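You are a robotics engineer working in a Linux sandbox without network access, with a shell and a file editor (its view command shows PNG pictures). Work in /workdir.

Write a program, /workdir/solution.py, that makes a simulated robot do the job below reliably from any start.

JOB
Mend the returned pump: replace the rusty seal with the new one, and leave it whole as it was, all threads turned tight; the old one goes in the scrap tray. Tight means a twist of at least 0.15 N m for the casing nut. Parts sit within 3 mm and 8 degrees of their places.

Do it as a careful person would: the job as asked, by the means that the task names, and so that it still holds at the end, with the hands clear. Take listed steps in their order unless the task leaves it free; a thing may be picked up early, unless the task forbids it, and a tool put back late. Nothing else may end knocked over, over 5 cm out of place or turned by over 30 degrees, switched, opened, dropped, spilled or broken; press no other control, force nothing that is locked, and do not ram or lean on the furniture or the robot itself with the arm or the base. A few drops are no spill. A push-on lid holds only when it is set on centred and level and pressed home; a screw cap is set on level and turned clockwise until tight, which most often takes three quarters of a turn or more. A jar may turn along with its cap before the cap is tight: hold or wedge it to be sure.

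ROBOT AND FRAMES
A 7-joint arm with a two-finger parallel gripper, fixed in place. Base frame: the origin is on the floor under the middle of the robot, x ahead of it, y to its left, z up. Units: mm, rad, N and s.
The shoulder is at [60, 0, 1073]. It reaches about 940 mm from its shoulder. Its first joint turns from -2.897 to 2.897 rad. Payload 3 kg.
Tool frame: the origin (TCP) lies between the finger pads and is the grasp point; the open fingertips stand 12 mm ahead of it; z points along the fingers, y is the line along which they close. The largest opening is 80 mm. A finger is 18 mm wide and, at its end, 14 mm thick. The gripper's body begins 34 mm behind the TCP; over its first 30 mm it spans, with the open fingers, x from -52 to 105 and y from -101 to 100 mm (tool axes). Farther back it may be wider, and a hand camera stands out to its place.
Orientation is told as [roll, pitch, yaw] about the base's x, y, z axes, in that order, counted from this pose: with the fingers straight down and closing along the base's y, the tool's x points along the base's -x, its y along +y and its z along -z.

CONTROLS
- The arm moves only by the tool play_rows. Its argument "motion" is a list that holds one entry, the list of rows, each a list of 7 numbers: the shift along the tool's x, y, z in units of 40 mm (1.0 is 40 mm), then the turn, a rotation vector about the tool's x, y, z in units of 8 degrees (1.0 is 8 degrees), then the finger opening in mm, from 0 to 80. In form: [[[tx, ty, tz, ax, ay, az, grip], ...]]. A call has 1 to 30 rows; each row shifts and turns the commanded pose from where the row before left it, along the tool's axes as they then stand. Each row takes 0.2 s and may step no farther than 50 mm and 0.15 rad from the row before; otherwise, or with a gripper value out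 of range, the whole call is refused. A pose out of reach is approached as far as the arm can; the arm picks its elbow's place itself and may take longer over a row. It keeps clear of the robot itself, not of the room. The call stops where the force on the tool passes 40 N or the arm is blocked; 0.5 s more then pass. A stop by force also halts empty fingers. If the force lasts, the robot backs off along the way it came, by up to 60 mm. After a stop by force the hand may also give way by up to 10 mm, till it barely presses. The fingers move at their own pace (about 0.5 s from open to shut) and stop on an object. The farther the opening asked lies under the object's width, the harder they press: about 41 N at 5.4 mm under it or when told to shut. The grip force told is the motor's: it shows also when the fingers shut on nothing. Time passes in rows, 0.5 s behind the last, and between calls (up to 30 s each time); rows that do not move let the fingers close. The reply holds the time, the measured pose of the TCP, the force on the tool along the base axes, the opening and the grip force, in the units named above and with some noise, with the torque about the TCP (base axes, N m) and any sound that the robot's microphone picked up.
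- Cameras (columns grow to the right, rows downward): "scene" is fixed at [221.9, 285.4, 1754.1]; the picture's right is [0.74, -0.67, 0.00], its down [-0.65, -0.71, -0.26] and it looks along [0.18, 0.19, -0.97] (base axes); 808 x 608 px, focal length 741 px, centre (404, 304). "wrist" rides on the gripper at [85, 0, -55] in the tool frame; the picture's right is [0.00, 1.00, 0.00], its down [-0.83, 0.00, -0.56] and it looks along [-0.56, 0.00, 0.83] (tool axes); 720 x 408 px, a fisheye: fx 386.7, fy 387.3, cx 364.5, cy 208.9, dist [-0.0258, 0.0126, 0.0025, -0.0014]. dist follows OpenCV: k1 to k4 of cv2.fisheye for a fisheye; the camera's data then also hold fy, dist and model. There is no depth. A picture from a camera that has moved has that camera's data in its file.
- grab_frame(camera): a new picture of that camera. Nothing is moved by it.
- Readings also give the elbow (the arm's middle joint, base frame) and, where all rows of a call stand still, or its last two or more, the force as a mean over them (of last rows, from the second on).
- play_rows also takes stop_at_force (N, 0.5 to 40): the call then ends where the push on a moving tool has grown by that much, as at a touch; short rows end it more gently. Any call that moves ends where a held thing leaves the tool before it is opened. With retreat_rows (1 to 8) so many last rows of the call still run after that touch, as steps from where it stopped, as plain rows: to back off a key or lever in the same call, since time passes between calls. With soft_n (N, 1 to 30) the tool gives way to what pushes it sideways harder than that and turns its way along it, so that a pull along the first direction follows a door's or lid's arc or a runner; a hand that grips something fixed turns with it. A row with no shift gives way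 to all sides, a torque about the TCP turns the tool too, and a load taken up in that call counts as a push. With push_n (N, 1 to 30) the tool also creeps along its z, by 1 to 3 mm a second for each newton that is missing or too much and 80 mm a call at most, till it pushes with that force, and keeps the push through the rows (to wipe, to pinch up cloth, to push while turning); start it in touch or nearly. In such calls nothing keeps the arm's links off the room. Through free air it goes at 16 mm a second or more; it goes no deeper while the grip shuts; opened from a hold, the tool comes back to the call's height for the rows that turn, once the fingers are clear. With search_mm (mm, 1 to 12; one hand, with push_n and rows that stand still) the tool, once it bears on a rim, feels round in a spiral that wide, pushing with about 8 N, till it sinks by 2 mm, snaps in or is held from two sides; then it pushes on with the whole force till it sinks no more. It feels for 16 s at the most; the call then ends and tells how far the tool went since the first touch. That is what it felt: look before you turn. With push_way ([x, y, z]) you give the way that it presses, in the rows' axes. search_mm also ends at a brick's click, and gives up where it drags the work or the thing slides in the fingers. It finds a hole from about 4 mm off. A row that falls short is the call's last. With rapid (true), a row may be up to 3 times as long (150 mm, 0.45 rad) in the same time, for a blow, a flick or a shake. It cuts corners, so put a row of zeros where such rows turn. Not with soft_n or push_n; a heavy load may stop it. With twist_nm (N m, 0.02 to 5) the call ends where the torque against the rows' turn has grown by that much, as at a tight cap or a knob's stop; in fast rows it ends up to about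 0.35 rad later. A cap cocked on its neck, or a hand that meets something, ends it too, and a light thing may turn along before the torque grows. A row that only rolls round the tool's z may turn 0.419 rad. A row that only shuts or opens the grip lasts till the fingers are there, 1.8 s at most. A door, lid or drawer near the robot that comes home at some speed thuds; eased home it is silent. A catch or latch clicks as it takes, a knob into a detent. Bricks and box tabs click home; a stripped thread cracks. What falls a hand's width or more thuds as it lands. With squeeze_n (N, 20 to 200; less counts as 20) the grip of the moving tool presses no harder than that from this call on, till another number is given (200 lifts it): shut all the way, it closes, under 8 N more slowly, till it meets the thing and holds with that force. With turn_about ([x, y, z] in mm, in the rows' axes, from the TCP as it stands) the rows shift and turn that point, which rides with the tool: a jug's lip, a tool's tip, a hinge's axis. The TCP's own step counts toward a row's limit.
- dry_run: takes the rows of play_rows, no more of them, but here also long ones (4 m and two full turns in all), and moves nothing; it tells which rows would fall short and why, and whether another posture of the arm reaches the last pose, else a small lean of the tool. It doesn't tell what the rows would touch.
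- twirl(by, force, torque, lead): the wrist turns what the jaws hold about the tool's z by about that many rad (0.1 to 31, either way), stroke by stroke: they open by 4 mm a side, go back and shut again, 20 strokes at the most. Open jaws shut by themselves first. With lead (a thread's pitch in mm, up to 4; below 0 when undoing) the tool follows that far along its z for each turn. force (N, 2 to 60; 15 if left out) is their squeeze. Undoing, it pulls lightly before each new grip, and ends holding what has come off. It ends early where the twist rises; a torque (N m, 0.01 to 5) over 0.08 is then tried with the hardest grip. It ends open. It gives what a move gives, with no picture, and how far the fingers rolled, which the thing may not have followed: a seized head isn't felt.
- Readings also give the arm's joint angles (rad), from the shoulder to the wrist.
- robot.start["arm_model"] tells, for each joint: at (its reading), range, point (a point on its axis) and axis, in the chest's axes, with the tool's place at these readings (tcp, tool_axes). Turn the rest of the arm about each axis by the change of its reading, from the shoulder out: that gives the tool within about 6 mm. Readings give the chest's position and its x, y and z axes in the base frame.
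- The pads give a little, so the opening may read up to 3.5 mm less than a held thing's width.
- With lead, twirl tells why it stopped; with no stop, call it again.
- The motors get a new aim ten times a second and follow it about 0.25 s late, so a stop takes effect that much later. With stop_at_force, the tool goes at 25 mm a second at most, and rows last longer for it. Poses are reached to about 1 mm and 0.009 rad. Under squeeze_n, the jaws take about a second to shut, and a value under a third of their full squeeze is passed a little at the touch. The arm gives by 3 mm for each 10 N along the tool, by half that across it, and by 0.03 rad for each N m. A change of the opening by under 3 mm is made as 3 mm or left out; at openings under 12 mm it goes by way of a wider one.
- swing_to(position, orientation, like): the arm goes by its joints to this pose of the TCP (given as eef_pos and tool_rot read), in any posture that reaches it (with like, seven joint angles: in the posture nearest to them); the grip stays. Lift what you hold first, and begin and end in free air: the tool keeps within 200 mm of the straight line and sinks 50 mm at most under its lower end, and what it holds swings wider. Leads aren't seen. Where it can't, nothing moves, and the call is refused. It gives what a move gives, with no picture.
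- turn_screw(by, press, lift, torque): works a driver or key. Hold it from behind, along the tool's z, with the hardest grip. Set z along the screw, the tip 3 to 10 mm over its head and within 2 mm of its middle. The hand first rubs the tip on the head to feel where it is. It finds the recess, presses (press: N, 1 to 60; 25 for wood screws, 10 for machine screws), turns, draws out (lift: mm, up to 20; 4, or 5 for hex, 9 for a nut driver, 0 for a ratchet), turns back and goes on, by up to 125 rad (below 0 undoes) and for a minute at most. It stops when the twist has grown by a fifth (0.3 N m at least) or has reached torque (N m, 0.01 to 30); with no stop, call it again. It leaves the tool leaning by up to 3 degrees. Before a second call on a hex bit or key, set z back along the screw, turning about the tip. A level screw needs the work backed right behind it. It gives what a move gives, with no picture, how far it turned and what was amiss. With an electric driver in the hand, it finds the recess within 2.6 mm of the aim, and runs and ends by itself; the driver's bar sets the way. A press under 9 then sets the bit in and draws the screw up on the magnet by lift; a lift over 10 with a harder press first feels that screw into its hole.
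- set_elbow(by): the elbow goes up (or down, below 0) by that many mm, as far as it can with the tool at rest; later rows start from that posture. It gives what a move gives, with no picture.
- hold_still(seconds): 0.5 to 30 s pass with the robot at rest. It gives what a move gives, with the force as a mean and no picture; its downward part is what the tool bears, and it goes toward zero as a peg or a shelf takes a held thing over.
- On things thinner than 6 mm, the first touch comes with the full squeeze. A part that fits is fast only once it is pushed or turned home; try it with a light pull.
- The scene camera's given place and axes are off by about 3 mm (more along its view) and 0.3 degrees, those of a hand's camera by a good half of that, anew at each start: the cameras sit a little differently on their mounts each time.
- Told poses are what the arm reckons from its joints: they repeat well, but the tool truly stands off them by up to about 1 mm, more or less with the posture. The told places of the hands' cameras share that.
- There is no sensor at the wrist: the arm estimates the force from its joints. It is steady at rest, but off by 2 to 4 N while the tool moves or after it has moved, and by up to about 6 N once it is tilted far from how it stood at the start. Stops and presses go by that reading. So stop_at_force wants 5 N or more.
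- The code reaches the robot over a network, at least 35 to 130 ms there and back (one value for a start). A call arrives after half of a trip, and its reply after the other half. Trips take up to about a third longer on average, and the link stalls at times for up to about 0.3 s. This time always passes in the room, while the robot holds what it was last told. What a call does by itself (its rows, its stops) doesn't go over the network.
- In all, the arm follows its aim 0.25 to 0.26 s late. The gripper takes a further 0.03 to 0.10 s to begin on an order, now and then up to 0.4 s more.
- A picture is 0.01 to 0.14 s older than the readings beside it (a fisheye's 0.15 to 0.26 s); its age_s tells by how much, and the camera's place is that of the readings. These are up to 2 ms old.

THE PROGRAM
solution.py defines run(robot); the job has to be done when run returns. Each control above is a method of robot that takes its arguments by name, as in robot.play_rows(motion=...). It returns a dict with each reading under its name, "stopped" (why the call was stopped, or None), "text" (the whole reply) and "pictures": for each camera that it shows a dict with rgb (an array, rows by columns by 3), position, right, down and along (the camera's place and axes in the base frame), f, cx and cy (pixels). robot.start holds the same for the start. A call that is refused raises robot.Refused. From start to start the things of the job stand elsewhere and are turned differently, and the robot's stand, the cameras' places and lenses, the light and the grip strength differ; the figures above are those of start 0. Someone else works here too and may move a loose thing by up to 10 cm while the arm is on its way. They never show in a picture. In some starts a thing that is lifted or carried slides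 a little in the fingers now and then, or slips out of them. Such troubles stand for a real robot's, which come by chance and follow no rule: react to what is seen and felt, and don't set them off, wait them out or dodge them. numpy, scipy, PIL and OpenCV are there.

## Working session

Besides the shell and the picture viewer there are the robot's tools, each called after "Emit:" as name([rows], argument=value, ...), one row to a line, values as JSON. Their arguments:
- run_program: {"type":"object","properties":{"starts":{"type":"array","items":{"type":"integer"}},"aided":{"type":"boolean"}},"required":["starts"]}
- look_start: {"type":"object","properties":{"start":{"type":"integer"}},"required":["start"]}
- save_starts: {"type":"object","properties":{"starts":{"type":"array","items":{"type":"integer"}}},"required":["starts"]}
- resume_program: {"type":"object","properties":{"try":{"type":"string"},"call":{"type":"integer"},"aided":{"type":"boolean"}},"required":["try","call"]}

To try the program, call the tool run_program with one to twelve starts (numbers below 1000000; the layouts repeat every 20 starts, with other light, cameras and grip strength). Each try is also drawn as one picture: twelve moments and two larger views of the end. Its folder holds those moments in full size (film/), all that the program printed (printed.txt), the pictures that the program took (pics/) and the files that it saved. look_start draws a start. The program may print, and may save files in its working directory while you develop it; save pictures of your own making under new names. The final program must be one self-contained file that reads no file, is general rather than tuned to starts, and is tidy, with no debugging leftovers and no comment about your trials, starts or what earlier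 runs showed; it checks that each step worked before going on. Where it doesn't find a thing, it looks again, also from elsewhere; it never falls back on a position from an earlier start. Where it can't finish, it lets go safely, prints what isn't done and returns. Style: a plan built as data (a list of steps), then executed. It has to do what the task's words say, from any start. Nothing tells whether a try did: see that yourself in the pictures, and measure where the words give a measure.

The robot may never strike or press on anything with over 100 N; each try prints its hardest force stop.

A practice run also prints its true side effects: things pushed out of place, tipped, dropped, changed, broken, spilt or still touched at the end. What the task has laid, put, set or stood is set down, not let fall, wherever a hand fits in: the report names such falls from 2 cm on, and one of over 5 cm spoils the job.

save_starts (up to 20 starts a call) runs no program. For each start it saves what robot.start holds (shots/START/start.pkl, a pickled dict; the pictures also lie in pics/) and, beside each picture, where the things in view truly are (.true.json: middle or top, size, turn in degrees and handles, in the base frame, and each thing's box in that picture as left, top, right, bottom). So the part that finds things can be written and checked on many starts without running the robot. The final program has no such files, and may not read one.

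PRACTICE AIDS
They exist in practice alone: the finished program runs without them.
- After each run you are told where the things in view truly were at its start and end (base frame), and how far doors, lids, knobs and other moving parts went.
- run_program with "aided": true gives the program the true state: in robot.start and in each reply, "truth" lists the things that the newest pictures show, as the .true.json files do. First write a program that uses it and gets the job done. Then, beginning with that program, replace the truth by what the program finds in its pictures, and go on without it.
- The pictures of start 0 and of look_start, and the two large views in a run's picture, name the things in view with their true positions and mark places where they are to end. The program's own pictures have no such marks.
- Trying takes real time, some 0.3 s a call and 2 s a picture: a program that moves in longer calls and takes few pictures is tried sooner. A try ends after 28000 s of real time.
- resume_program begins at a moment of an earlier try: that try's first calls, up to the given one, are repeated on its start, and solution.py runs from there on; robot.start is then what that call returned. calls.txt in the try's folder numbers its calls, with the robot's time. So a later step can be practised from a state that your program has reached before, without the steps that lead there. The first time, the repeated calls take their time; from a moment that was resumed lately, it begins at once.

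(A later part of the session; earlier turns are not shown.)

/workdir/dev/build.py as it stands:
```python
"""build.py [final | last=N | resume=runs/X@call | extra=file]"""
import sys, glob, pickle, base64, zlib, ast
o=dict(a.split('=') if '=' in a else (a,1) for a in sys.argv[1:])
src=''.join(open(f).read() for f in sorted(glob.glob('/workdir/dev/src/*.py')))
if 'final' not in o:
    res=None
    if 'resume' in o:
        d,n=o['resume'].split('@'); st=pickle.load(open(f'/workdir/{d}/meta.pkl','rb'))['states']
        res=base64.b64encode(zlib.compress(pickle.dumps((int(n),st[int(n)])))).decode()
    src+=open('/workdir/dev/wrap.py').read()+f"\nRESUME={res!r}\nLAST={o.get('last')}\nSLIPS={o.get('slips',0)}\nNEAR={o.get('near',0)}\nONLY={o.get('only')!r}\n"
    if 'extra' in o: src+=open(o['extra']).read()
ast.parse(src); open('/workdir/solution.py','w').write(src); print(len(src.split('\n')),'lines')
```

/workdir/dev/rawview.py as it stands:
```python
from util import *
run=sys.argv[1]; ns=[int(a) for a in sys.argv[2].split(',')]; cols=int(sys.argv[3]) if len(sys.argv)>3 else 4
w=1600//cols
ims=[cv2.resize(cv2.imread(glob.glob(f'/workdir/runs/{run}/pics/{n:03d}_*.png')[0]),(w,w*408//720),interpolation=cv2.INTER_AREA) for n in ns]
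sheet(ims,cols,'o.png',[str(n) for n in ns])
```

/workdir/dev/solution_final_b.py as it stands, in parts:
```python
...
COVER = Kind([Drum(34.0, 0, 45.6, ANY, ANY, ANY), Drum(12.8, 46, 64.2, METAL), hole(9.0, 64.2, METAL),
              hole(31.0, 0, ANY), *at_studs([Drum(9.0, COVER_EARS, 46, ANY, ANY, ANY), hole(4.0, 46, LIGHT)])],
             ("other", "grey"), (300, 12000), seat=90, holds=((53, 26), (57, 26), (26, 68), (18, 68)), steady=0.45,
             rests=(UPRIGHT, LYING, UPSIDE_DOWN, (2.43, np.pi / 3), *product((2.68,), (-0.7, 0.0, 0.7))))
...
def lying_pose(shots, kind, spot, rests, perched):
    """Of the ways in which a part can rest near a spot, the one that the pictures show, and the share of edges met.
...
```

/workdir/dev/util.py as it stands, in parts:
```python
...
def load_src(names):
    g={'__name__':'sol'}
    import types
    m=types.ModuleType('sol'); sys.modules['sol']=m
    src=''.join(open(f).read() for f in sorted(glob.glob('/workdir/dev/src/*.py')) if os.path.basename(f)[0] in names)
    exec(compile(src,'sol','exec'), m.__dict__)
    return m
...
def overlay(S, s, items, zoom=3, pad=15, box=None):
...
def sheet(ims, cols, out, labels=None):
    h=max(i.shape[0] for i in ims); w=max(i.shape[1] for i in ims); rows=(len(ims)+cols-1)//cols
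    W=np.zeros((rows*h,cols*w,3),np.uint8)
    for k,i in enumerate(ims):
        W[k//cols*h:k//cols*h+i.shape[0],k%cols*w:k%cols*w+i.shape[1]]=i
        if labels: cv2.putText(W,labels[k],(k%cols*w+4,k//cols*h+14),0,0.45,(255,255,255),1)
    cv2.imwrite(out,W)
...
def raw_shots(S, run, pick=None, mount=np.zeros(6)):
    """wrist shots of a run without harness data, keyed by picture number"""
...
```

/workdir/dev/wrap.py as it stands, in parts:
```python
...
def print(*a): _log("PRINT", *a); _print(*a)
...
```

```bash
cd /workdir && python3 - <<'E'
import json,glob,os
fs=sorted([f for f in glob.glob('runs/048_start1817/pics/*.json') if 'true' not in f],key=lambda f:int(os.path.basename(f).split('_')[0]))
L=open('runs/048_start1817/calls.txt').read().splitlines()
g=[l for l in L if 'grab' in l]
for i,f in enumerate(fs[2:]):
    if 14<i<130:
        d=json.load(open(f))
        print(f.split('/')[-1][:6],g[i].split(' s')[0],[round(x) for x in d['position']],end=' | ' if i%3 else '\n')
E
sed -n 80,120p dev/util.py
```

```text
119_wr 96 182.2 [388, 451, 995]
154_wr 125 263.9 [475, 315, 1007] | 159_wr 130 268.4 [292, 390, 1161] | 166_wr 136 279.5 [324, 335, 873]
173_wr 142 290.0 [240, 334, 873] | 177_wr 146 296.3 [388, 450, 995] | 213_wr 178 379.5 [392, 336, 994]
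227_wr 191 393.7 [475, 315, 1076] | 230_wr 194 397.2 [393, 336, 994] | 250_wr 213 422.2 [474, 315, 994]
270_wr 232 446.4 [477, 315, 994] | 283_wr 244 460.5 [475, 315, 1032] | 286_wr 247 462.4 [475, 314, 995]
297_wr 258 474.4 [475, 315, 995] | 318_wr 278 501.1 [583, 283, 1150] | 321_wr 281 505.0 [475, 315, 995]
342_wr 301 531.8 [584, 283, 1150] | 349_wr 307 542.0 [651, 251, 877] | 355_wr 313 552.5 [591, 310, 878]
362_wr 320 561.7 [309, 403, 868] | 375_wr 332 574.4 [475, 315, 976] | 401_wr 357 605.4 [475, 315, 995]
407_wr 363 611.0 [323, 499, 868] | 420_wr 375 624.0 [474, 315, 976] | 439_wr 394 646.5 [475, 316, 995]
445_wr 400 652.2 [472, 162, 868] | 458_wr 412 665.2 [476, 315, 976] | 484_wr 438 691.4 [474, 315, 994]
488_wr 441 695.3 [393, 337, 995] | 494_wr 447 701.1 [566, 97, 916] | 506_wr 459 714.5 [474, 315, 1076]
511_wr 464 720.1 [609, 152, 1161] | 518_wr 470 732.1 [574, 190, 924] | 524_wr 476 743.6 [513, 249, 924]
528_wr 480 761.1 [393, 336, 994] | 535_wr 486 770.1 [601, 269, 950] | 557_wr 508 806.7 [584, 82, 924]
564_wr 514 818.2 [668, 84, 924] | 571_wr 521 836.1 [658, 174, 942] | 595_wr 544 869.6 [598, 82, 924]
601_wr 550 881.1 [681, 84, 924] | 606_wr 555 897.0 [620, 150, 1161] | 612_wr 560 907.4 [618, 130, 924]
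618_wr 566 918.8 [703, 131, 924] | 624_wr 572 944.2 [556, 295, 930] | 631_wr 578 956.4 [443, 247, 930]
636_wr 583 973.9 [642, 138, 1161] | 641_wr 588 984.0 [487, 245, 924] | 647_wr 594 995.4 [560, 288, 923]
654_wr 600 1015.6 [453, 312, 1037] | 660_wr 606 1021.9 [526, 355, 1037] | 666_wr 612 1054.3 [306, 510, 1161]
672_wr 617 1066.8 [630, 111, 925] | 678_wr 623 1078.3 [715, 112, 925] | 685_wr 630 1096.1 [575, 175, 916]
697_wr 642 1109.1 [393, 337, 994] | 756_wr 700 1179.9 [267, 483, 923] | 763_wr 706 1191.3 [183, 482, 923]
768_wr 711 1205.1 [221, 538, 1160] | 773_wr 716 1215.6 [324, 413, 930] | 779_wr 722 1229.8 [490, 436, 929]
785_wr 727 1243.6 [242, 550, 1161] | 790_wr 732 1254.2 [394, 344, 930] | 796_wr 738 1265.5 [321, 385, 930]
802_wr 744 1283.0 [454, 312, 1038] | 808_wr 750 1289.4 [526, 355, 1037] | 814_wr 755 1319.6 [307, 510, 1161]
819_wr 760 1330.2 [296, 468, 924] | 825_wr 766 1341.7 [211, 468, 924] | 829_wr 770 1355.1 [393, 336, 994]
835_wr 776 1361.5 [163, 498, 915] | 842_wr 783 1375.1 [268, 483, 923] | 849_wr 789 1386.5 [184, 482, 924]
854_wr 794 1399.3 [220, 538, 1160] | 859_wr 799 1410.9 [491, 436, 930] | 865_wr 805 1425.5 [321, 434, 930]
870_wr 810 1441.7 [243, 550, 1161] | 875_wr 815 1452.3 [394, 344, 929] | 882_wr 821 1463.5 [321, 385, 929]
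888_wr 827 1479.5 [454, 312, 1037] | 894_wr 833 1485.9 [527, 356, 1037] | 899_wr 838 1516.7 [306, 509, 1161]
904_wr 843 1527.3 [296, 469, 924] | 910_wr 849 1538.8 [211, 467, 924] | 917_wr 855 1561.2 [502, 434, 930]
923_wr 861 1575.7 [332, 433, 930] | 925_sc 863 1586.5 [-646, 418, 1603] | 931_wr 869 1599.7 [241, 469, 923]
937_wr 875 1611.2 [283, 542, 923] | 943_wr 881 1633.1 [605, 279, 928] | 949_wr 887 1644.4 [686, 302, 928]
955_wr 893 1669.3 [329, 363, 924] | 962_wr 899 1682.8 [473, 424, 924] | 968_wr 905 1706.0 [381, 258, 924]
974_wr 911 1717.5 [462, 280, 924] | 979_wr 916 1733.3 [327, 255, 1161] | 984_wr 921 1743.2 [294, 440, 924]
990_wr 927 1754.6 [210, 440, 924] | 993_sc 929 1765.2 [-646, 418, 1603] | 998_wr 934 1771.6 [568, 251, 1159]
1003_w 939 1783.8 [284, 471, 924] | 1009_w 945 1795.4 [200, 470, 924] | 1016_w 952 1811.1 [164, 498, 916]
1023_w 959 1824.1 [268, 483, 924] | 1029_w 965 1835.7 [183, 482, 924] | 1034_w 970 1848.9 [220, 538, 1160]
1040_w 975 1860.5 [333, 477, 930] | 1046_w 981 1873.1 [360, 322, 930] | 1051_w 986 1888.8 [242, 551, 1160]
1056_w 991 1899.5 [394, 342, 930] | 1062_w 997 1910.7 [320, 385, 930] | 1068_w 1003 1927.4 [454, 313, 1038]
1074_w 1009 1933.7 [526, 356, 1038] | 1080_w 1014 1963.0 [307, 510, 1161] | 1085_w 1019 1973.7 [296, 469, 924]
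def raw_shots(S, run, pick=None, mount=np.zeros(6)):
    """wrist shots of a run without harness data, keyed by picture number"""
    import json
    out={}
    cam=np.array([[0,1,0],[-0.829,0,-0.559],[-0.559,0,0.829]])
    for f in sorted(glob.glob(f'/workdir/runs/{run}/pics/*wrist.png'), key=lambda f:int(os.path.basename(f).split('_')[0])):
        n=int(os.path.basename(f).split('_')[0])
        if pick is not None and n not in pick: continue
        pic=json.load(open(f[:-3]+'json')); pic['rgb']=cv2.imread(f)[...,::-1].copy()
        A=np.array([pic[k] for k in ('right','down','along')]); u,_,v=np.linalg.svd(A.T@cam); R=u@v
        s=S.Shot(pic,mount,S.Pose(np.array(pic['position'])-R@S.EYE,R),40); s.n=n; out[n]=s
    return out
```

```bash
cd /workdir/dev && python3 rawview.py 048_start1817 494,506,518,535,557,571,595,612,672,685,697,756,763,819,825,835,842,849,904,1016 4
```

```text
(no output)
```

View /workdir/dev/o.png

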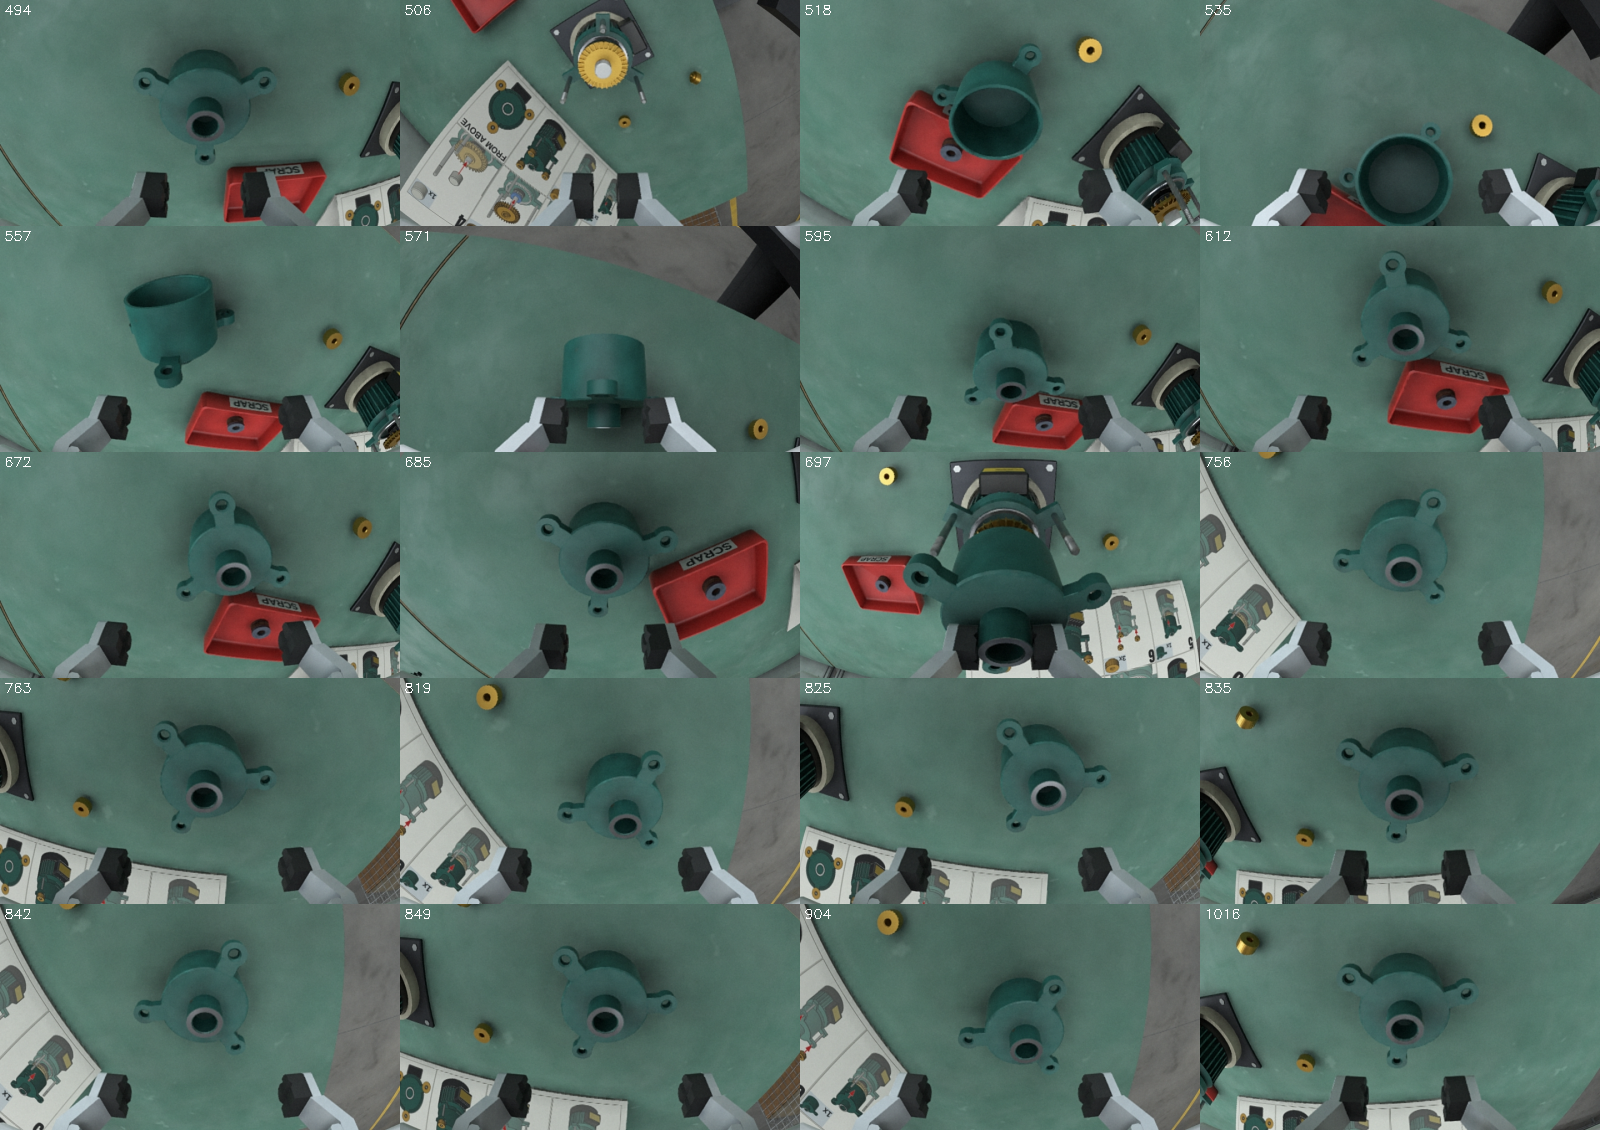

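```bash
cd /workdir/dev && cat wrap.py; cat src/b_vision.py
```

```text
# ===================== development harness (not part of the final program)
import pickle as _pk, time as _time, copy as _copy, traceback as _tb
_LOG = open("log.txt", "w")
_S = dict(n=0, truth=None, shots=[], job=None, t0=_time.time())
_NAMES = {"nut": "casing nut", "cover": "casing cover", "clip": "impeller clip", "impeller": "vaned impeller"}
def _log(*a): _LOG.write(" ".join(str(x) for x in a) + "\n"); _LOG.flush()
def _r(v, d=1): return str(np.round(np.asarray(v, float), d).tolist()).replace(" ", "")
def _tr(names):
    return " ".join(f"{t['name']}:{_r(t['centre'],0)}/y{t['yaw']:.0f}/t{t.get('tilt')}" for t in (_S['truth'] or []) if t['name'] in names).replace(".0", "")
def _tname(part): return _NAMES.get(part.name.split()[0], part.name)
class _Spy:
    def __init__(s, robot): s._r = robot; s.start = robot.start; s.Refused = robot.Refused; _S['truth'] = robot.start.get('truth')
    def __getattr__(s, name):
        def call(**kw):
            _S['n'] += 1
            try: r = getattr(s._r, name)(**kw)
            except s.Refused as e: _log(f"  #{_S['n']} REFUSED {name} {e}"); raise
            if r.get('truth'): _S['truth'] = r['truth']
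            if name == 'grab_frame': return r
            if name == 'dry_run':
                if 'short' in r['text']: _log(f"  #{_S['n']} DRY rows{len(kw['motion'][0])} {_tb.extract_stack()[-3].name} {r['text'][:200]}")
                return r
            opts = {k: v for k, v in kw.items() if k not in ('motion', 'position', 'orientation', 'like')}
            extra = [l for l in r['text'].split('\n') if any(w in l for w in ('heard', 'went', 'twist', 'fingers', 'short'))]
            if name != 'hold_still':
                _log(f"  #{_S['n']} {'rows%d' % len(kw['motion'][0]) if 'motion' in kw else name} {opts or ''} t{r['t']} p{_r(r['eef_pos'])} a{_r(np.array(r['eef_pos'])-_S['job'].arm.aim.p)} r{_r(r['tool_rot'],3)} F{_r(r['force'])} m{r['moment'][2]} w{r['grip_width']}/{r['grip_force']} q{_r(np.array(r['joint angles'])[[0,2,6]],2)} e{r['elbow'][2]:.0f}",
                     ('STOP ' + r['stopped'][:70 if 'limit' not in r['stopped'] else 300]) if r['stopped'] else '', extra or '')
            return r
        return call
_look = Arm.look
def _look2(self, camera="wrist"):
    s = _look(self, camera); s.n = _S['n']; job = _S['job']
    _S['shots'].append(dict(n=s.n, camera=camera, meta={k: v for k, v in s.picture.items() if k != 'rgb'}, p=self.pose.p, R=self.pose.R, grip=self.width, truth=_S['truth'], step=_S.get('step'),
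        mount=self.mount.copy(), pump=None if job.pump is None else (job.pump.p, job.pump.R), parts={k: (p.place, None if p.pose is None else (p.pose.p, p.pose.R)) for k, p in job.parts.items()}))
    return s
Arm.look = _look2
_fit = fit
def fit(shots, model, pose, play, *a, **k):
    out, met = _fit(shots, model, pose, play, *a, **k)
    _log(f"  FIT {_tb.extract_stack()[-2].name} pics{[getattr(s,'n',0) for s in shots]} p{_r(out.p,2)} d{_r(out.p-pose.p,2)} yaw{np.degrees(out.yaw):.2f} tilt{np.degrees(out.tilt):.1f} met{met:.2f}", _r(k['mount'], 4) if 'mount' in k else '')
    return out, met
def _trace(name):
    f = getattr(Job, name)
    def g(self, *a, **k):
        part = next((x for x in a if isinstance(x, Part)), self.held)
        res = None
        try:
            res = f(self, *a, **k); return res
        finally:
            if part is not None: _log(f" <{name}{'=%.2f' % res if isinstance(res, (float, bool, np.bool_)) else ''} {part.name} {part.place} {'' if part.pose is None else _r(part.pose.p,2)+' tilt%.1f'%np.degrees(np.pi-part.pose.tilt if part.place=='hand' else part.pose.tilt)} | {_tr((_tname(part),'returned pump'))}")
    setattr(Job, name, g)
for _n in ('examine', 'identify', 'measure_held', 'take', 'release', 'press_home', 'line_up', 'height_on_pump', 'find', 'shove'): _trace(_n)
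import random as _random
_D = dict(left=None, z=0, count=0)
_take0, _play0 = Job.take, Arm.play
def _take(self, part, pose, width):
    _take0(self, part, pose, width)
    if 'rng' not in _D: _D['rng'] = _random.Random(hash((round(float(self.pump.p[0]), 3), SLIPS)))
    rng = _D['rng']; chance = SLIPS if not ONLY else SLIPS * any(o in part.name for o in ONLY.split(','))
    hot = rng.random() < chance * 0.5 ** _D.get(_S['step'], 0)
    _D.update(left=rng.randint(1, 26) if hot else None, z=self.arm.pose.p[2], name=part.name)
def _play(self, rows, **options):
    if _D['left'] is None or self.least_width is None or options: return _play0(self, rows, **options)
    pose = self.aim
    for k, row in enumerate(rows):
        pose = pose @ Pose(np.array(row[:3]) * SHIFT_UNIT, turn(np.array(row[3:6]) * TURN_UNIT))
        if NEAR:
            if 45 < apart(pose.p, _S['job'].pump.p) - _S['job'].held.kind.radius * 0.7 < 80 and pose.p[2] > _D['z'] + 20: break
            continue
        if pose.p[2] > _D['z'] + 20: _D['left'] -= 1
        if _D['left'] <= 0: break
    else:
        if pose.p[2] > _D['z'] + 20: _D['left'] -= 3
        return _play0(self, rows)
    _D['left'] = None; _D[_S['step']] = _D.get(_S['step'], 0) + 1
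    tail = [list(r) for r in rows[k:k + 3]] + [[0] * 7 for _ in range(max(0, k + 3 - len(rows)))]
    if NEAR: k += 1; tail = [[0] * 7]; rows = list(rows[:k]) + self.still(self.opening) * 2; k += 2
    for r in tail: r[6] = min(self.width + 7, 80)
    _log(f"INJECT {_D['name']} at {_r(pose.p - _S['job'].pump.p, 0)}")
    return _play0(self, list(rows[max(0,k-24):k]) + tail + [[0] * 7])
Job.take, Arm.play = _take, _play
_carry = carry_out
def carry_out(job, step):
    _S['job'] = job; _S['step'] = step
    _log(f"STEP {step} call {_S['n']} real {_time.time()-_S['t0']:.0f}")
    _S.setdefault('states', {})[_S['n']] = _copy.deepcopy(dict(step=step, pump=job.pump and (job.pump.p, job.pump.R), tray=job.tray and (job.tray.p, job.tray.R), mount=job.arm.mount, opening=job.arm.opening, least=job.arm.least_width,
        held=job.held and job.held.name, bench=job.bench and (job.bench.points[len(job.bench.bare) // 2, len(job.bench.bare) // 2], np.packbits(job.bench.bare)), parts={k: (p.place, None if p.pose is None else (p.pose.p, p.pose.R)) for k, p in job.parts.items()}))
    try: return _carry(job, step)
    finally: _pk.dump(dict(shots=_S['shots'], states=_S['states']), open("meta.pkl", "wb"))
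_print = print
def print(*a): _log("PRINT", *a); _print(*a)
_run = run
def _restore(job, st):
    job.pump = job.cradle = st['pump'] and Pose(*st['pump']); job.tray = st['tray'] and Pose(*st['tray']); job.arm.mount[:] = st['mount']; job.arm.opening = st['opening']; job.arm.least_width = st['least']
    if st['bench']:
        job.bench = BenchMap(st['bench'][0]); b = np.unpackbits(st['bench'][1]); k = int(len(b) ** 0.5); job.bench.bare = np.pad(b.reshape(k, k), (len(job.bench.bare) - k) // 2).astype(bool)
    for k, (place, pose) in st['parts'].items(): job.parts[k].place, job.parts[k].pose = place, pose and Pose(*pose)
    job.held = st['held'] and job.parts[st['held']]
def run(robot):
    robot = _Spy(robot)
    try:
        if RESUME is None:
            if LAST is not None: del PLAN[LAST:]
            _run(robot)
            if 'after' in globals(): after(_S['job'])
            return
        import base64, zlib
        n, st = _pk.loads(zlib.decompress(base64.b64decode(RESUME))); _S['n'] = n
        job = Job(robot); _restore(job, st); _S['job'] = job
        if 'experiment' in globals(): return experiment(job)
        for step in PLAN[PLAN.index(st['step']):LAST]:
            if not carry_out(job, step): print("Not done", step); return
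    finally:
        _log("END", _S['n'], f"real {_time.time()-_S['t0']:.0f}", _tr(('casing nut', 'casing cover', 'impeller clip', 'vaned impeller', 'new seal', 'rusty seal', 'returned pump', 'scrap tray')))
        _pk.dump(dict(shots=_S['shots'], states=_S.get('states')), open("meta.pkl", "wb"))

@dataclass(frozen=True)
class Box:
    low: tuple
    high: tuple

    @property
    def points(self):
        return np.array(list(product(*zip(self.low, self.high))), float)

    @property
    def skin(self):
        """Points all over the faces."""
        grid = np.array(list(product(*(np.linspace(low, high, int((high - low) / 11) + 2)
                                       for low, high in zip(self.low, self.high)))))
        return grid[np.any((grid == self.low) | (grid == self.high), axis=1)]

    def hides(self, eye, points):
        way = points - eye + 1e-9
        first, second = (np.array(self.low) - eye) / way, (np.array(self.high) - eye) / way
        enter, leave = np.minimum(first, second).max(axis=-1), np.maximum(first, second).min(axis=-1)
        return (enter < leave) & (enter < 1) & (leave > 0)


@dataclass(frozen=True)
class Drum:
    """An upright cylinder. Its top rim, sides and bottom rim each show as a step in a mix of
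    red, green and blue (inside minus outside), as any step, or not at all.
    Of a blunt drum's nearer end only the far half of the rim shows."""
    radius: float
    foot: float
    top: float
    rim: tuple = None
    sides: tuple = None
    base: tuple = None
    x: float = 0.0
    y: float = 0.0
    blunt: bool = False

    @property
    def points(self):
        heights = np.linspace(self.foot, self.top, int(np.ceil((self.top - self.foot) / 10)) + 1)
        return np.array([(self.x, self.y, z) + self.radius * heading(angle) for z in heights for angle in YAWS])

    def hides(self, eye, points):
        if self.top - self.foot < 0.5:
            return False
        way, offset = eye - points + 1e-9, points[..., :2] - (self.x, self.y)
        level = np.sum(way[..., :2] ** 2, axis=-1)
        nearest = -np.sum(offset * way[..., :2], axis=-1) / level
        square = nearest ** 2 - (np.sum(offset ** 2, axis=-1) - (self.radius - 0.1) ** 2) / level
        half = np.sqrt(np.maximum(square, 0.0))
        first, second = ((z - points[..., 2]) / way[..., 2] for z in (self.foot + 0.1, self.top - 0.1))
        enter = np.maximum.reduce([nearest - half, np.minimum(first, second), 0 * half])
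        return enter < np.minimum(nearest + half, np.maximum(first, second)).clip(max=1.0)


def hidden(model, eye, points):
    """Which points a solid of the model hides from eye."""
    behind = np.zeros(points.shape[:-1], bool)
    for solid in model:
        behind |= solid.hides(eye, points)
    return behind


# ------------------------------------------------------------------ cameras

class Shot:
    """A picture and the camera that took it; mount corrects the camera's told place."""

    def __init__(self, picture, mount=np.zeros(6), hand=None, opening=80.0):
        self.picture, self.hand, self.blur, self.fingers, self.in_front = picture, hand, 0.7, [], []
        if hand is not None:
            finger = [Box((-10, opening / 2 - 1, -9), (10, opening / 2 + 15, 13)),
                      Box((-11, opening / 2 + 5, -40), (11, opening / 2 + 30, -4))]
            self.fingers = [(finger, hand), (finger, hand @ Pose(np.zeros(3), spin(np.pi)))]
        self.rgb = cv2.GaussianBlur(np.asarray(picture["rgb"], np.float32), (0, 0), self.blur)
        self.focal = np.array([picture["f"], picture.get("fy", picture["f"])])
        self.centre = np.array([picture["cx"], picture["cy"]])
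        self.bend = picture["dist"] if picture.get("model") == "fisheye" else None
        self.remount(mount)

    def remount(self, mount):
        axes = np.array([self.picture[name] for name in ("right", "down", "along")], float)
        self.origin = np.asarray(self.picture["position"], float) + mount[:3] @ axes
        self.axes = turn(mount[3:]) @ axes

    def softened(self, blur):
        """The same picture with broad edges, for a coarse search."""
        soft = copy(self)
        soft.rgb, soft.blur = cv2.GaussianBlur(self.rgb, (0, 0), blur), blur
        return soft

    def bent(self, angle):
        return angle * np.polyval([*self.bend[::-1], 1.0], angle ** 2)

    def project(self, points):
        seen = (np.asarray(points, float) - self.origin) @ self.axes.T
        if self.bend is None:
            scale = 1.0 / np.maximum(seen[..., 2], 1e-3)
        else:
            off_axis = np.hypot(seen[..., 0], seen[..., 1]) + 1e-9
            scale = self.bent(np.minimum(np.arctan2(off_axis, seen[..., 2]), 1.5)) / off_axis
        return seen[..., :2] * scale[..., None] * self.focal + self.centre

    def on_level(self, pixel, z):
        """The point at height z that shows at this pixel."""
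        flat = (np.asarray(pixel, float) - self.centre) / self.focal
        depth = 1.0
        if self.bend is not None:
            radius = angle = np.linalg.norm(flat) + 1e-9
            for _ in range(8):
                angle += radius - self.bent(angle)
            depth = radius / np.tan(angle)
        ray = np.array([*flat, depth]) @ self.axes
        return self.origin + ray * (z - self.origin[2]) / min(ray[2], -1e-3)

    def colours(self, pixels):
        pixels = pixels.astype(np.float32)
        return cv2.remap(self.rgb, pixels[..., 0], pixels[..., 1], cv2.INTER_LINEAR,
                         borderMode=cv2.BORDER_REPLICATE)

    def gains(self, pixels):
        """How much more an edge counts at these pixels for lying in the shade."""
        return np.clip(100.0 / (self.colours(pixels).mean(axis=-1) + 20.0), 1.0, 2.0)

    def shows(self, points, margin=3):
        """Which points lie inside the picture and not behind a finger or a model in front."""
        pixels = self.project(points)
        size = np.array(self.rgb.shape[1::-1])
        shown = np.all((pixels > margin) & (pixels < size - 1 - margin), axis=-1)
        for model, pose in self.fingers + self.in_front:
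            shown &= ~hidden(model, pose.inverse().carry(self.origin), pose.inverse().carry(points))
        return shown

    @cached_property
    def masks(self):
        """Where the picture shows each colour, judged against the green of the bench."""
        rgb = cv2.GaussianBlur(self.rgb, (0, 0), 0.8) + 6.0
        red, blue, light = np.log(rgb[..., 0] / rgb[..., 1]), np.log(rgb[..., 2] / rgb[..., 1]), rgb.mean(axis=2)
        green = (red < 0) & (blue < 0.1) & (red + blue < -0.15) & (light > 45)
        if green.sum() < 100:
            raise Trouble("the picture does not show the bench")
        red, blue = red - np.median(red[green]), blue - np.median(blue[green])
        light = light / np.median(light[green])
        grey = (red > 0.05) & (red < 0.5) & (blue > 0.0) & (blue < 0.45) & (red + blue > 0.22)
        glaring = (rgb[..., 0] > 240) & (rgb[..., 1] - rgb[..., 2] > 45)
        bench = (abs(red) < 0.13) & (abs(blue) < 0.11) & (light > 0.5) & (light < 1.7)
        scarlet = (red > 0.6) & (red + 2 * blue > 0.55)
        brown = (red > 0.25) & (red < 0.85) & (blue > -0.35) & (blue < 0.03) & ~scarlet
        return {"bench": bench,
                "red": scarlet,
                "other": ~bench & ~scarlet,
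                "brass": (red > 0.12) & (blue < -0.14) | glaring,
                "blue": (blue > 0.35) & (red < 0.0),
                "grey": grey,
                "rust": brown & (red > 0.48),
                "dull": (grey | brown) & (light < 1.15),
                "silver": grey & (light > 0.85),
                "white": grey & (light > 1.15)}

    def unexplained(self):
        """Where the picture shows none of the models in front."""
        covered = np.zeros(self.rgb.shape[:2], np.uint8)
        for model, pose in self.fingers + self.in_front:
            for solid in model:
                corners = np.clip(self.project(pose.carry(solid.points)), -5000, 5000).astype(np.int32)
                cv2.fillConvexPoly(covered, cv2.convexHull(corners), 1)
        return cv2.dilate(covered, np.ones((5, 5), np.uint8)) == 0

    def blobs(self, colour, z, least, most):
        """Middles, at height z, of the compact patches of a colour whose area in mm^2 lies in a range.
        Drawings, which have paper around them, are left out."""
        mask = ndimage.binary_fill_holes(ndimage.binary_opening(self.masks[colour] & self.unexplained()))
        _, _, stats, middles = cv2.connectedComponentsWithStats(mask.astype(np.uint8))
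        found = []
        for (_, _, width, height, area), middle in zip(stats[1:], middles[1:]):
            point = self.on_level(middle, z)
            size = np.linalg.norm(point - self.origin) / self.focal[0]
            if least < area * size ** 2 < most and max(width, height) * size < 1.5 * most ** 0.5 and self.shows(point):
                low, high = np.maximum(middle - 50 / size, 0).astype(int), (middle + 50 / size).astype(int) + 1
                if self.masks["white"][low[1]:high[1], low[0]:high[0]].mean() < 0.4:
                    found.append(point)
        return found

    def sample(self, mask, points):
        pixels = self.project(points).astype(np.float32)
        return cv2.remap(mask.astype(np.uint8), pixels[..., 0], pixels[..., 1], cv2.INTER_NEAREST) > 0


# ----------------------------------------------------------- outline fitting

ANY = (0.0, 0.0, 0.0)
MOUNT_PLAY = (2.0, 2.0, 2.0, 0.004, 0.004, 0.004)


def outline(model, eye):
    """The edges of a model that show from eye: points, tangents, outward ways and colour mixes."""
    edges = []
    for drum in model:
        middle = np.array([drum.x, drum.y, 0.0])
        angles = np.linspace(0, 2 * np.pi, int(np.clip(5 * drum.radius, 20, 100)), endpoint=False)
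        out = np.stack([np.cos(angles), np.sin(angles), 0 * angles], axis=1)
        far = out @ (eye - middle) < drum.radius
        for z, mix, nearer in ((drum.top, drum.rim, eye[2] > drum.top), (drum.foot, drum.base, eye[2] < drum.foot)):
            if mix is not None:
                ways = out[far] if drum.blunt and nearer else out
                edges.append((middle + drum.radius * ways + z * UP, np.cross(UP, ways), ways, mix))
        if drum.sides is not None and apart(eye, middle) > drum.radius:
            heights = np.arange(drum.foot + 0.7, drum.top - 0.3, 1.3)[:, None]
            for side in (1, -1):
                way = heading(bearing(eye - middle) + side * np.arccos(drum.radius / apart(eye, middle)))
                edges.append((middle + drum.radius * way + heights * UP, UP, way, drum.sides))
    points, tangents, outs, mixes = (
        np.concatenate([np.broadcast_to(edge[k], edge[0].shape) for edge in edges]) for k in range(4))
    shown = ~hidden(model, eye, points)
    return points[shown], tangents[shown], outs[shown], mixes[shown]


class Outline:
    """A model's edges as they fall in one picture."""

    def __init__(self, shot, model, pose, every=1):
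        edges = [column[::every] for column in outline(model, pose.inverse().carry(shot.origin))]
        shown = shot.shows(pose.carry(edges[0]))
        self.shot = shot
        self.points, tangents, outs, self.mixes = (column[shown] for column in edges)
        self.pixels = self.pixels_at(pose)
        along = shot.project(pose.carry(self.points + 0.1 * tangents)) - self.pixels
        outward = shot.project(pose.carry(self.points + 0.1 * outs)) - self.pixels
        normals = along[:, ::-1] * (1, -1) / (np.linalg.norm(along, axis=1, keepdims=True) + 1e-12)
        self.normals = normals * np.sign(np.sum(normals * outward, axis=1, keepdims=True))
        self.gains = shot.gains(self.pixels[:, None]) if len(self.points) else 1.0

    def pixels_at(self, pose):
        return self.shot.project(pose.carry(self.points))

    def steps(self, pixels):
        """How well the picture shows each edge at these pixels (edges by places by 2)."""
        half = self.shot.blur * self.normals[:, None]
        step = self.shot.colours(pixels - half) - self.shot.colours(pixels + half)
        mixed = np.maximum(np.einsum("nkc,nc->nk", step, self.mixes), 0.0)
        return self.gains * np.where(self.mixes.any(axis=1)[:, None], mixed, 0.6 * np.linalg.norm(step, axis=2))

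    def seek(self, reach):
        """For each edge, how far out it truly lies, in pixels, and a weight for that finding."""
        offsets = np.arange(-reach - 1, reach + 1.01, 0.5)
        steps = self.steps(self.pixels[:, None] + offsets[:, None] * self.normals[:, None])
        peaks = (steps[:, 1:-1] >= steps[:, :-2]) & (steps[:, 1:-1] > steps[:, 2:])
        liking = peaks * steps[:, 1:-1] * np.exp(-0.5 * (offsets[1:-1] / reach) ** 2)
        rows, best = np.arange(len(steps)), liking.argmax(axis=1) + 1
        before, peak, after = (steps[rows, best + k] for k in (-1, 0, 1))
        fine = 0.25 * (after - before) / np.maximum(2 * peak - before - after, 1e-6)
        weights = peaks.any(axis=1) * peak ** 2 / (peak ** 2 + 7.0 ** 2)
        return offsets[best] + np.clip(fine, -0.25, 0.25), weights


def best_placed(shots, model, pose, shifts=np.zeros((1, 3)), every=1):
    """The pose, moved by that shift at which the pictures support its outline best, and that support."""
    support = np.zeros(len(shifts))
    for shot in shots:
        line = Outline(shot, model, pose, every)
        if len(line.points):
            steps = line.steps(shot.project(pose.carry(line.points)[:, None] + shifts))
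            support += np.sum(steps / (steps + 12.0) - 0.3, axis=0)
    return pose.shifted(shifts[support.argmax()]), float(support.max())


def best_of(shots, model, poses, shifts):
    return max((best_placed(shots, model, pose, shifts) for pose in poses), key=lambda found: found[1])[0]


def disc(reach, step, first=X, second=Y):
    """Shifts on a grid that two unit vectors span."""
    offsets = np.arange(-reach, reach + step / 2, step)
    return np.array([a * first + b * second for a, b in product(offsets, offsets) if np.hypot(a, b) <= reach])


def fit(shots, model, pose, play, axes=np.eye(3), mount=None, reaches=(4, 3, 2, 1.5, 1.5, 1.5)):
    """Refine pose until the model's outline lies on the edges of the pictures.

    play gives the likely error of three shifts and three turns along axes (0 holds one fixed).
    A given mount is refined in place as well. Returns the pose and the share of edges met.
    """
    play = np.array([*play, *(MOUNT_PLAY if mount is not None else ())], float)
    free = np.flatnonzero(play)
    first_mount = None if mount is None else mount.copy()

    def posed(amounts):
        change = np.zeros(len(play))
        change[free] = amounts * play[free]
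        if mount is not None:
            mount[:] = first_mount + change[6:]
            for shot in shots:
                shot.remount(mount)
        return Pose(pose.p + axes @ change[:3], turn(axes @ change[3:6]) @ pose.R)

    amounts, met = np.zeros(len(free)), 0.0
    for reach in reaches:
        lines = [line for line in (Outline(shot, model, posed(amounts)) for shot in shots) if len(line.points)]
        if sum(len(line.points) for line in lines) < 15:
            return posed(0 * amounts), 0.0
        misses, weights = (np.concatenate(column) for column in zip(*(line.seek(reach) for line in lines)))
        slopes = []
        for nudge in np.eye(len(free)):
            nudged = posed(amounts + 1e-3 * nudge)
            slopes.append(np.concatenate(
                [np.sum((line.pixels_at(nudged) - line.pixels) * line.normals, axis=1) / 1e-3 for line in lines]))
        slopes, step = np.array(slopes).T, np.zeros(len(free))
        for tolerance in (reach, reach / 2, reach / 3):
            trust = weights / (1 + ((misses - slopes @ step) / tolerance) ** 2)
            step = np.linalg.solve(slopes.T @ (trust[:, None] * slopes) + np.eye(len(free)),
                                   slopes.T @ (trust * misses) - amounts)
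        amounts = amounts + step
        met = float(np.mean(weights * (np.abs(misses - slopes @ step) < 1.0)))
    return posed(amounts), met
```

```bash
cd /workdir && echo "ATTEMPTS=3" > dev/x4.py && python3 dev/build.py last=12 extra=dev/x4.py
```

```text
1911 lines
```

Emit:
run_program(starts=[1817], aided=true)

```text
start 1817: the program ran to its end; ended at 771 s after 503 calls; force stops 0; side effects: none; picture: runs/049_start1817/film.png
truly, at the start (base frame, mm): new seal middle [312.0, 441.0, 747.0], turned -79.0 degrees; casing cover middle [461.0, 404.0, 862.0], turned -45.0 degrees; casing nut middle [486.0, 430.0, 883.0], turned -45.0 degrees; casing nut middle [406.0, 409.0, 883.0], turned -45.0 degrees; casing nut middle [465.0, 350.0, 883.0], turned -45.0 degrees; scrap top [672.0, 333.0, 744.0], turned -45.0 degrees; returned pump middle [452.0, 396.0, 818.0], turned -45.0 degrees; scrap tray middle [672.0, 333.0, 754.0], turned -45.0 degrees
truly, at the end (base frame, mm): casing cover middle [460.0, 405.0, 862.0], turned -45.0 degrees; casing nut middle [388.0, 531.0, 747.0], turned 4.0 degrees; casing nut middle [312.0, 518.0, 747.0], turned 177.0 degrees; casing nut middle [513.0, 255.0, 747.0], turned 105.0 degrees; rusty seal middle [672.0, 333.0, 751.0], turned -90.0 degrees; scrap top [672.0, 333.0, 744.0], turned -45.0 degrees; returned pump middle [452.0, 396.0, 818.0], turned -45.0 degrees; seal change leaflet middle [509.0, 669.0, 873.0], turned -40.0 degrees; scrap tray middle [672.0, 333.0, 754.0], turned -45.0 degrees
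take_off impeller: the part slipped out of the fingers
fit_on_shaft clip: the jaws shut to 11.5 mm instead of 18 mm
The pump has its new seal and is closed tight.
```

```bash
cd /workdir && grep -n "FIT survey" runs/049_start1817/log.txt; awk '/STEP \(.fit_cover/{p=1} p' runs/049_start1817/log.txt | cut -c1-220; echo; for f in runs/04[0-9]*/log.txt; do echo $f $(awk '/STEP \(.fit_cover/{p=1} /STEP \(.screw/{p=0} p' $f | grep "FIT examine\|FIT measure_held" | sed 's/.*met//' | tr '\n' ' '); done
```

```text
11:  FIT survey pics[19, 22, 25, 28, 31, 4, 8, 12, 16] p[452.35,396.16,739.58] d[-0.1,-0.59,-0.42] yaw45.00 tilt0.0 met0.64 [-0.2647,-0.023,-1.6995,-0.0013,0.0001,-0.0003]
STEP ('fit_cover', 'cover') call 468 real 629
  #469 rows9  t733.9 p[452.2,395.4,938.8] a[0.1,-1.0,-1.2] r[0.002,-0.002,0.782] F[0.0,0.5,-0.7] m-0.32 w4.3/0.1 q[0.25,0.55,0.13] e1364  
  FIT fitted_pump pics[471] p[451.98,396.49,739.58] d[-0.1,0.07,0.0] yaw45.25 tilt0.0 met0.66 
  #473 rows7  t737.8 p[625.0,156.3,939.0] a[0.4,-0.1,-1.0] r[0.003,-0.002,0.789] F[0.3,1.0,-0.6] m-0.13 w4.3/0.0 q[-0.12,0.4,-0.42] e1353  
  #474 rows2  t738.7 p[624.8,156.7,859.9] a[0.2,0.3,-0.7] r[0.002,0.0,0.787] F[0.0,1.4,-0.7] m-0.06 w4.3/0.0 q[-0.08,0.35,-0.35] e1324  
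  #475 rows1  t739.7 p[624.5,156.8,860.0] a[-0.2,0.3,-0.4] r[0.002,0.0,0.787] F[0.2,1.5,-1.1] m-0.06 w37.4/0.1 q[-0.08,0.35,-0.35] e1324  
  FIT examine pics[477] p[624.13,156.4,739.41] d[0.43,0.16,-0.17] yaw45.07 tilt0.0 met0.45 
 <examine=1.00 cover loose [624.13,156.4,739.41] tilt0.0 | casing cover:[633,164,772]/y-45/t0 returned pump:[452,396,818]/y-45/t0
  #479 rows1  t742.0 p[624.5,156.8,860.0] a[0.4,0.4,-0.4] r[0.002,0.0,0.787] F[0.2,1.4,-1.1] m-0.04 w37.4/0.1 q[-0.08,0.35,-0.35] e1324  
  #480 rows4 {'stop_at_force': 10} t744.0 p[623.5,156.7,822.2] a[-0.6,0.3,-0.2] r[0.002,0.0,0.787] F[0.6,0.7,-0.3] m-0.1 w37.4/0.1 q[-0.05,0.31,-0.32] e1307  
  #481 rows2 {'stop_at_force': 10} t745.2 p[623.7,156.7,807.2] a[-0.4,0.3,-0.2] r[0.002,0.0,0.785] F[0.5,0.2,-0.3] m-0.11 w37.4/0.0 q[-0.04,0.3,-0.31] e1299  
  #482 rows3 {'stop_at_force': 10} t746.3 p[624.3,156.2,800.0] a[0.2,-0.2,-0.4] r[0.002,0.0,0.787] F[0.4,0.6,-0.6] m-0.23 w37.4/0.1 q[-0.04,0.29,-0.31] e1295  
  #483 rows1  t747.3 p[623.9,156.5,800.1] a[-0.3,0.2,-0.2] r[0.002,0.0,0.787] F[-1.7,1.6,-0.1] m-0.25 w25.9/26.2 q[-0.04,0.29,-0.31] e1295  
 <take cover hand [-0.09,-0.36,60.69] tilt0.1 | casing cover:[632,165,772]/y-45/t0 returned pump:[452,396,818]/y-45/t0
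  #484 rows3  t748.4 p[624.0,155.8,825.3] a[-0.2,-0.5,0.0] r[0.002,0.0,0.787] F[0.8,0.2,-4.3] m-0.43 w25.9/26.3 q[-0.05,0.31,-0.33] e1309  
  #485 rows4  t749.7 p[623.7,156.0,974.7] a[-0.4,-0.2,-0.3] r[0.002,0.0,0.787] F[1.4,-0.3,-5.8] m-0.15 w25.9/26.2 q[-0.12,0.4,-0.44] e1363  
  #486 rows7  t752.4 p[451.5,395.8,973.4] a[-0.2,-0.8,-1.6] r[-0.002,0.0,0.793] F[0.4,0.4,-4.6] m-0.22 w25.9/25.6 q[0.21,0.6,0.09] e1373  
  #487 rows1  t753.2 p[451.9,397.0,937.4] a[0.2,0.4,-0.9] r[-0.002,-0.001,0.793] F[0.7,0.1,-5.2] m-0.13 w25.9/26.1 q[0.23,0.57,0.13] e1363  
  FIT measure_held pics[489] p[452.38,396.75,877.12] d[0.17,0.32,-0.19] yaw45.36 tilt0.3 met0.58 
  FIT measure_held pics[489] p[452.34,396.71,877.05] d[-0.05,0.11,0.24] yaw45.36 tilt0.3 met0.58 
 <measure_held cover hand [-0.39,-0.25,60.45] tilt0.2 | casing cover:[460,405,909]/y-45/t0 returned pump:[452,396,818]/y-45/t0
 <line_up cover hand [-0.39,-0.25,60.45] tilt0.2 | casing cover:[460,405,909]/y-45/t0 returned pump:[452,396,818]/y-45/t0
  #490 rows1 {'stop_at_force': 10} t756.4 p[451.8,396.0,928.4] a[0.1,-0.4,-0.6] r[-0.002,0.0,0.793] F[0.6,-0.3,-2.7] m0.05 w25.9/26.0 q[0.23,0.57,0.14] e1361  
  #491 rows1 {'stop_at_force': 10} t757.2 p[450.6,396.2,920.3] a[-1.1,-0.2,-0.7] r[-0.002,0.0,0.793] F[0.4,0.7,-4.2] m0.05 w25.9/25.9 q[0.24,0.56,0.15] e1358  
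  #492 rows1 {'stop_at_force': 10} t758.0 p[451.4,397.2,916.4] a[-0.3,0.8,0.4] r[0.004,0.005,0.792] F[0.4,0.8,-4.5] m-0.01 w25.9/26.4 q[0.24,0.56,0.15] e1356  
  #493 rows7 {'stop_at_force': 10.0} t759.9 p[452.0,396.8,907.4] a[0.4,0.1,-0.4] r[0.005,0.007,0.793] F[0.8,0.6,-3.3] m-0.1 w25.9/25.9 q[0.24,0.55,0.16] e1353  
  #494 rows1  t760.7 p[452.0,396.8,907.2] a[0.4,0.1,-0.2] r[0.003,0.007,0.793] F[0.7,0.7,-3.4] m-0.08 w25.9/26.0 q[0.24,0.55,0.16] e1353  
  #495 rows14 {'stop_at_force': 18.0} t764.0 p[451.4,396.9,890.1] a[-0.2,0.2,0.9] r[0.001,0.005,0.792] F[-0.1,-0.7,0.5] m-0.12 w25.9/26.5 q[0.23,0.56,0.2] e1346  
  #496 rows2  t765.0 p[451.4,396.9,890.1] a[-0.2,0.2,2.4] r[0.0,0.003,0.792] F[-0.6,-0.6,3.2] m-0.09 w25.9/25.7 q[0.23,0.56,0.2] e1346  
  #497 rows2  t765.9 p[451.4,396.9,890.1] a[-0.2,0.2,4.0] r[0.0,0.003,0.792] F[-1.8,-1.7,7.9] m-0.12 w25.9/25.8 q[0.23,0.56,0.2] e1346  
  #498 rows2  t766.8 p[451.4,396.9,890.1] a[-0.2,0.2,5.6] r[0.0,0.003,0.792] F[-3.0,-3.0,12.3] m-0.1 w25.9/26.3 q[0.23,0.56,0.2] e1346  
  #499 rows2  t767.8 p[451.4,396.7,890.1] a[-0.2,0.0,0.0] r[0.002,0.005,0.794] F[0.4,0.2,-1.4] m-0.11 w25.9/25.8 q[0.23,0.56,0.2] e1346  
  #500 rows1  t768.7 p[451.9,396.8,889.3] a[0.3,0.1,-0.8] r[0.002,0.005,0.794] F[0.3,0.2,0.2] m-0.07 w38.9/0.0 q[0.23,0.56,0.2] e1346  
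 <release cover pump [451.55,396.67,829.65] tilt0.1 | casing cover:[460,405,862]/y-45/t0 returned pump:[452,396,818]/y-45/t0
  #501 rows2  t769.7 p[451.7,396.3,939.8] a[-0.3,-0.2,-0.2] r[0.002,0.0,0.787] F[0.6,0.0,-0.1] m-0.37 w38.9/0.1 q[0.2,0.61,0.14] e1363  
  FIT fitted_pump pics[503] p[451.76,396.85,739.58] d[-0.22,0.36,0.0] yaw45.30 tilt0.0 met0.47 
  FIT height_on_pump pics[503] p[451.69,396.96,829.58] d[-0.06,0.1,0.1] yaw45.30 tilt0.0 met0.47 
 <height_on_pump=-0.00 cover pump [451.55,396.67,829.65] tilt0.1 | casing cover:[460,405,862]/y-45/t0 returned pump:[452,396,818]/y-45/t0
PRINT The pump has its new seal and is closed tight.
END 503 real 667 new seal:[452,397,838]/y56/t0 casing cover:[460,405,862]/y-45/t0 casing nut:[388,531,747]/y4/t0 casing nut:[312,518,747]/y177/t0 casing nut:[513,255,747]/y105/t0 rusty seal:[672,333,751]/y-90/t0 returned

runs/040_start504/log.txt
runs/042_start504/log.txt 0.45 0.45 0.53 0.20 0.46 0.43 0.57 0.57
runs/043_start504/log.txt
runs/044_start504/log.txt 0.45 0.55 0.55
runs/044_start81/log.txt 0.42 0.53 0.53
runs/044_start94/log.txt 0.45 0.53 0.17 0.46 0.52 0.52
runs/045_start81/log.txt
runs/046_start81/log.txt
runs/047_start504/log.txt 0.45 0.54 0.54
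runs/047_start77/log.txt 0.45 0.55 0.54
runs/047_start81/log.txt 0.41 0.54 0.54
runs/047_start83/log.txt 0.45 0.57 0.56
runs/047_start91/log.txt 0.45 0.57 0.56
runs/047_start94/log.txt 0.46 0.55 0.54
runs/049_start1817/log.txt 0.45 0.58 0.58
```

```bash
cd /workdir/dev && cat > t50.py <<'E'
from util import *
S=load_src('abcdefghi')
mount=np.array([-0.2647,-0.023,-1.6995,-0.0013,0.0001,-0.0003])
sh=raw_shots(S,'048_start1817',{494,595,601,612,618,672,678,685,697,756,763,819,825,835,842,849,904,910,528,829},mount)
ims=[];lab=[]
for pair,spot in (((595,601),(633,155)),((612,618),(660,200)),((672,678),(660,190)),((756,763),(225,556)),((819,825),(225,556)),((842,849),(225,556)),((904,910),(225,556)),((835,),(225,556))):
    shots=[sh[n] for n in pair]
    pose,met=S.lying_pose(shots,S.COVER,np.array([*spot,739.58]),S.COVER.rests,False)
    print(pair,pose.p.round(1),np.degrees([pose.yaw,pose.tilt]).round(1),round(met,2))
    ims.append(overlay(S,shots[0],[(S.COVER.model,pose)],zoom=400));lab.append(str(pair))
sheet(ims,4,'o.png',lab)
E
python3 t50.py
```

```text
(595, 601) [640.6 175.4 805.2] [-122.3  151.8] 0.14
(612, 618) [656.9 200.4 739.7] [15.8  0. ] 0.3
(672, 678) [656.8 200.  739.5] [16.4  0. ] 0.33
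(756, 763) [225.  556.3 739.1] [29.1  0. ] 0.33
(819, 825) [225.  556.  739.7] [29.5  0. ] 0.34
(842, 849) [225.2 556.1 739.3] [29.5  0. ] 0.32
(904, 910) [225.1 556.1 739.6] [28.8  0. ] 0.33
(835,) [224.9 556.6 739.2] [29.8  0. ] 0.33
```

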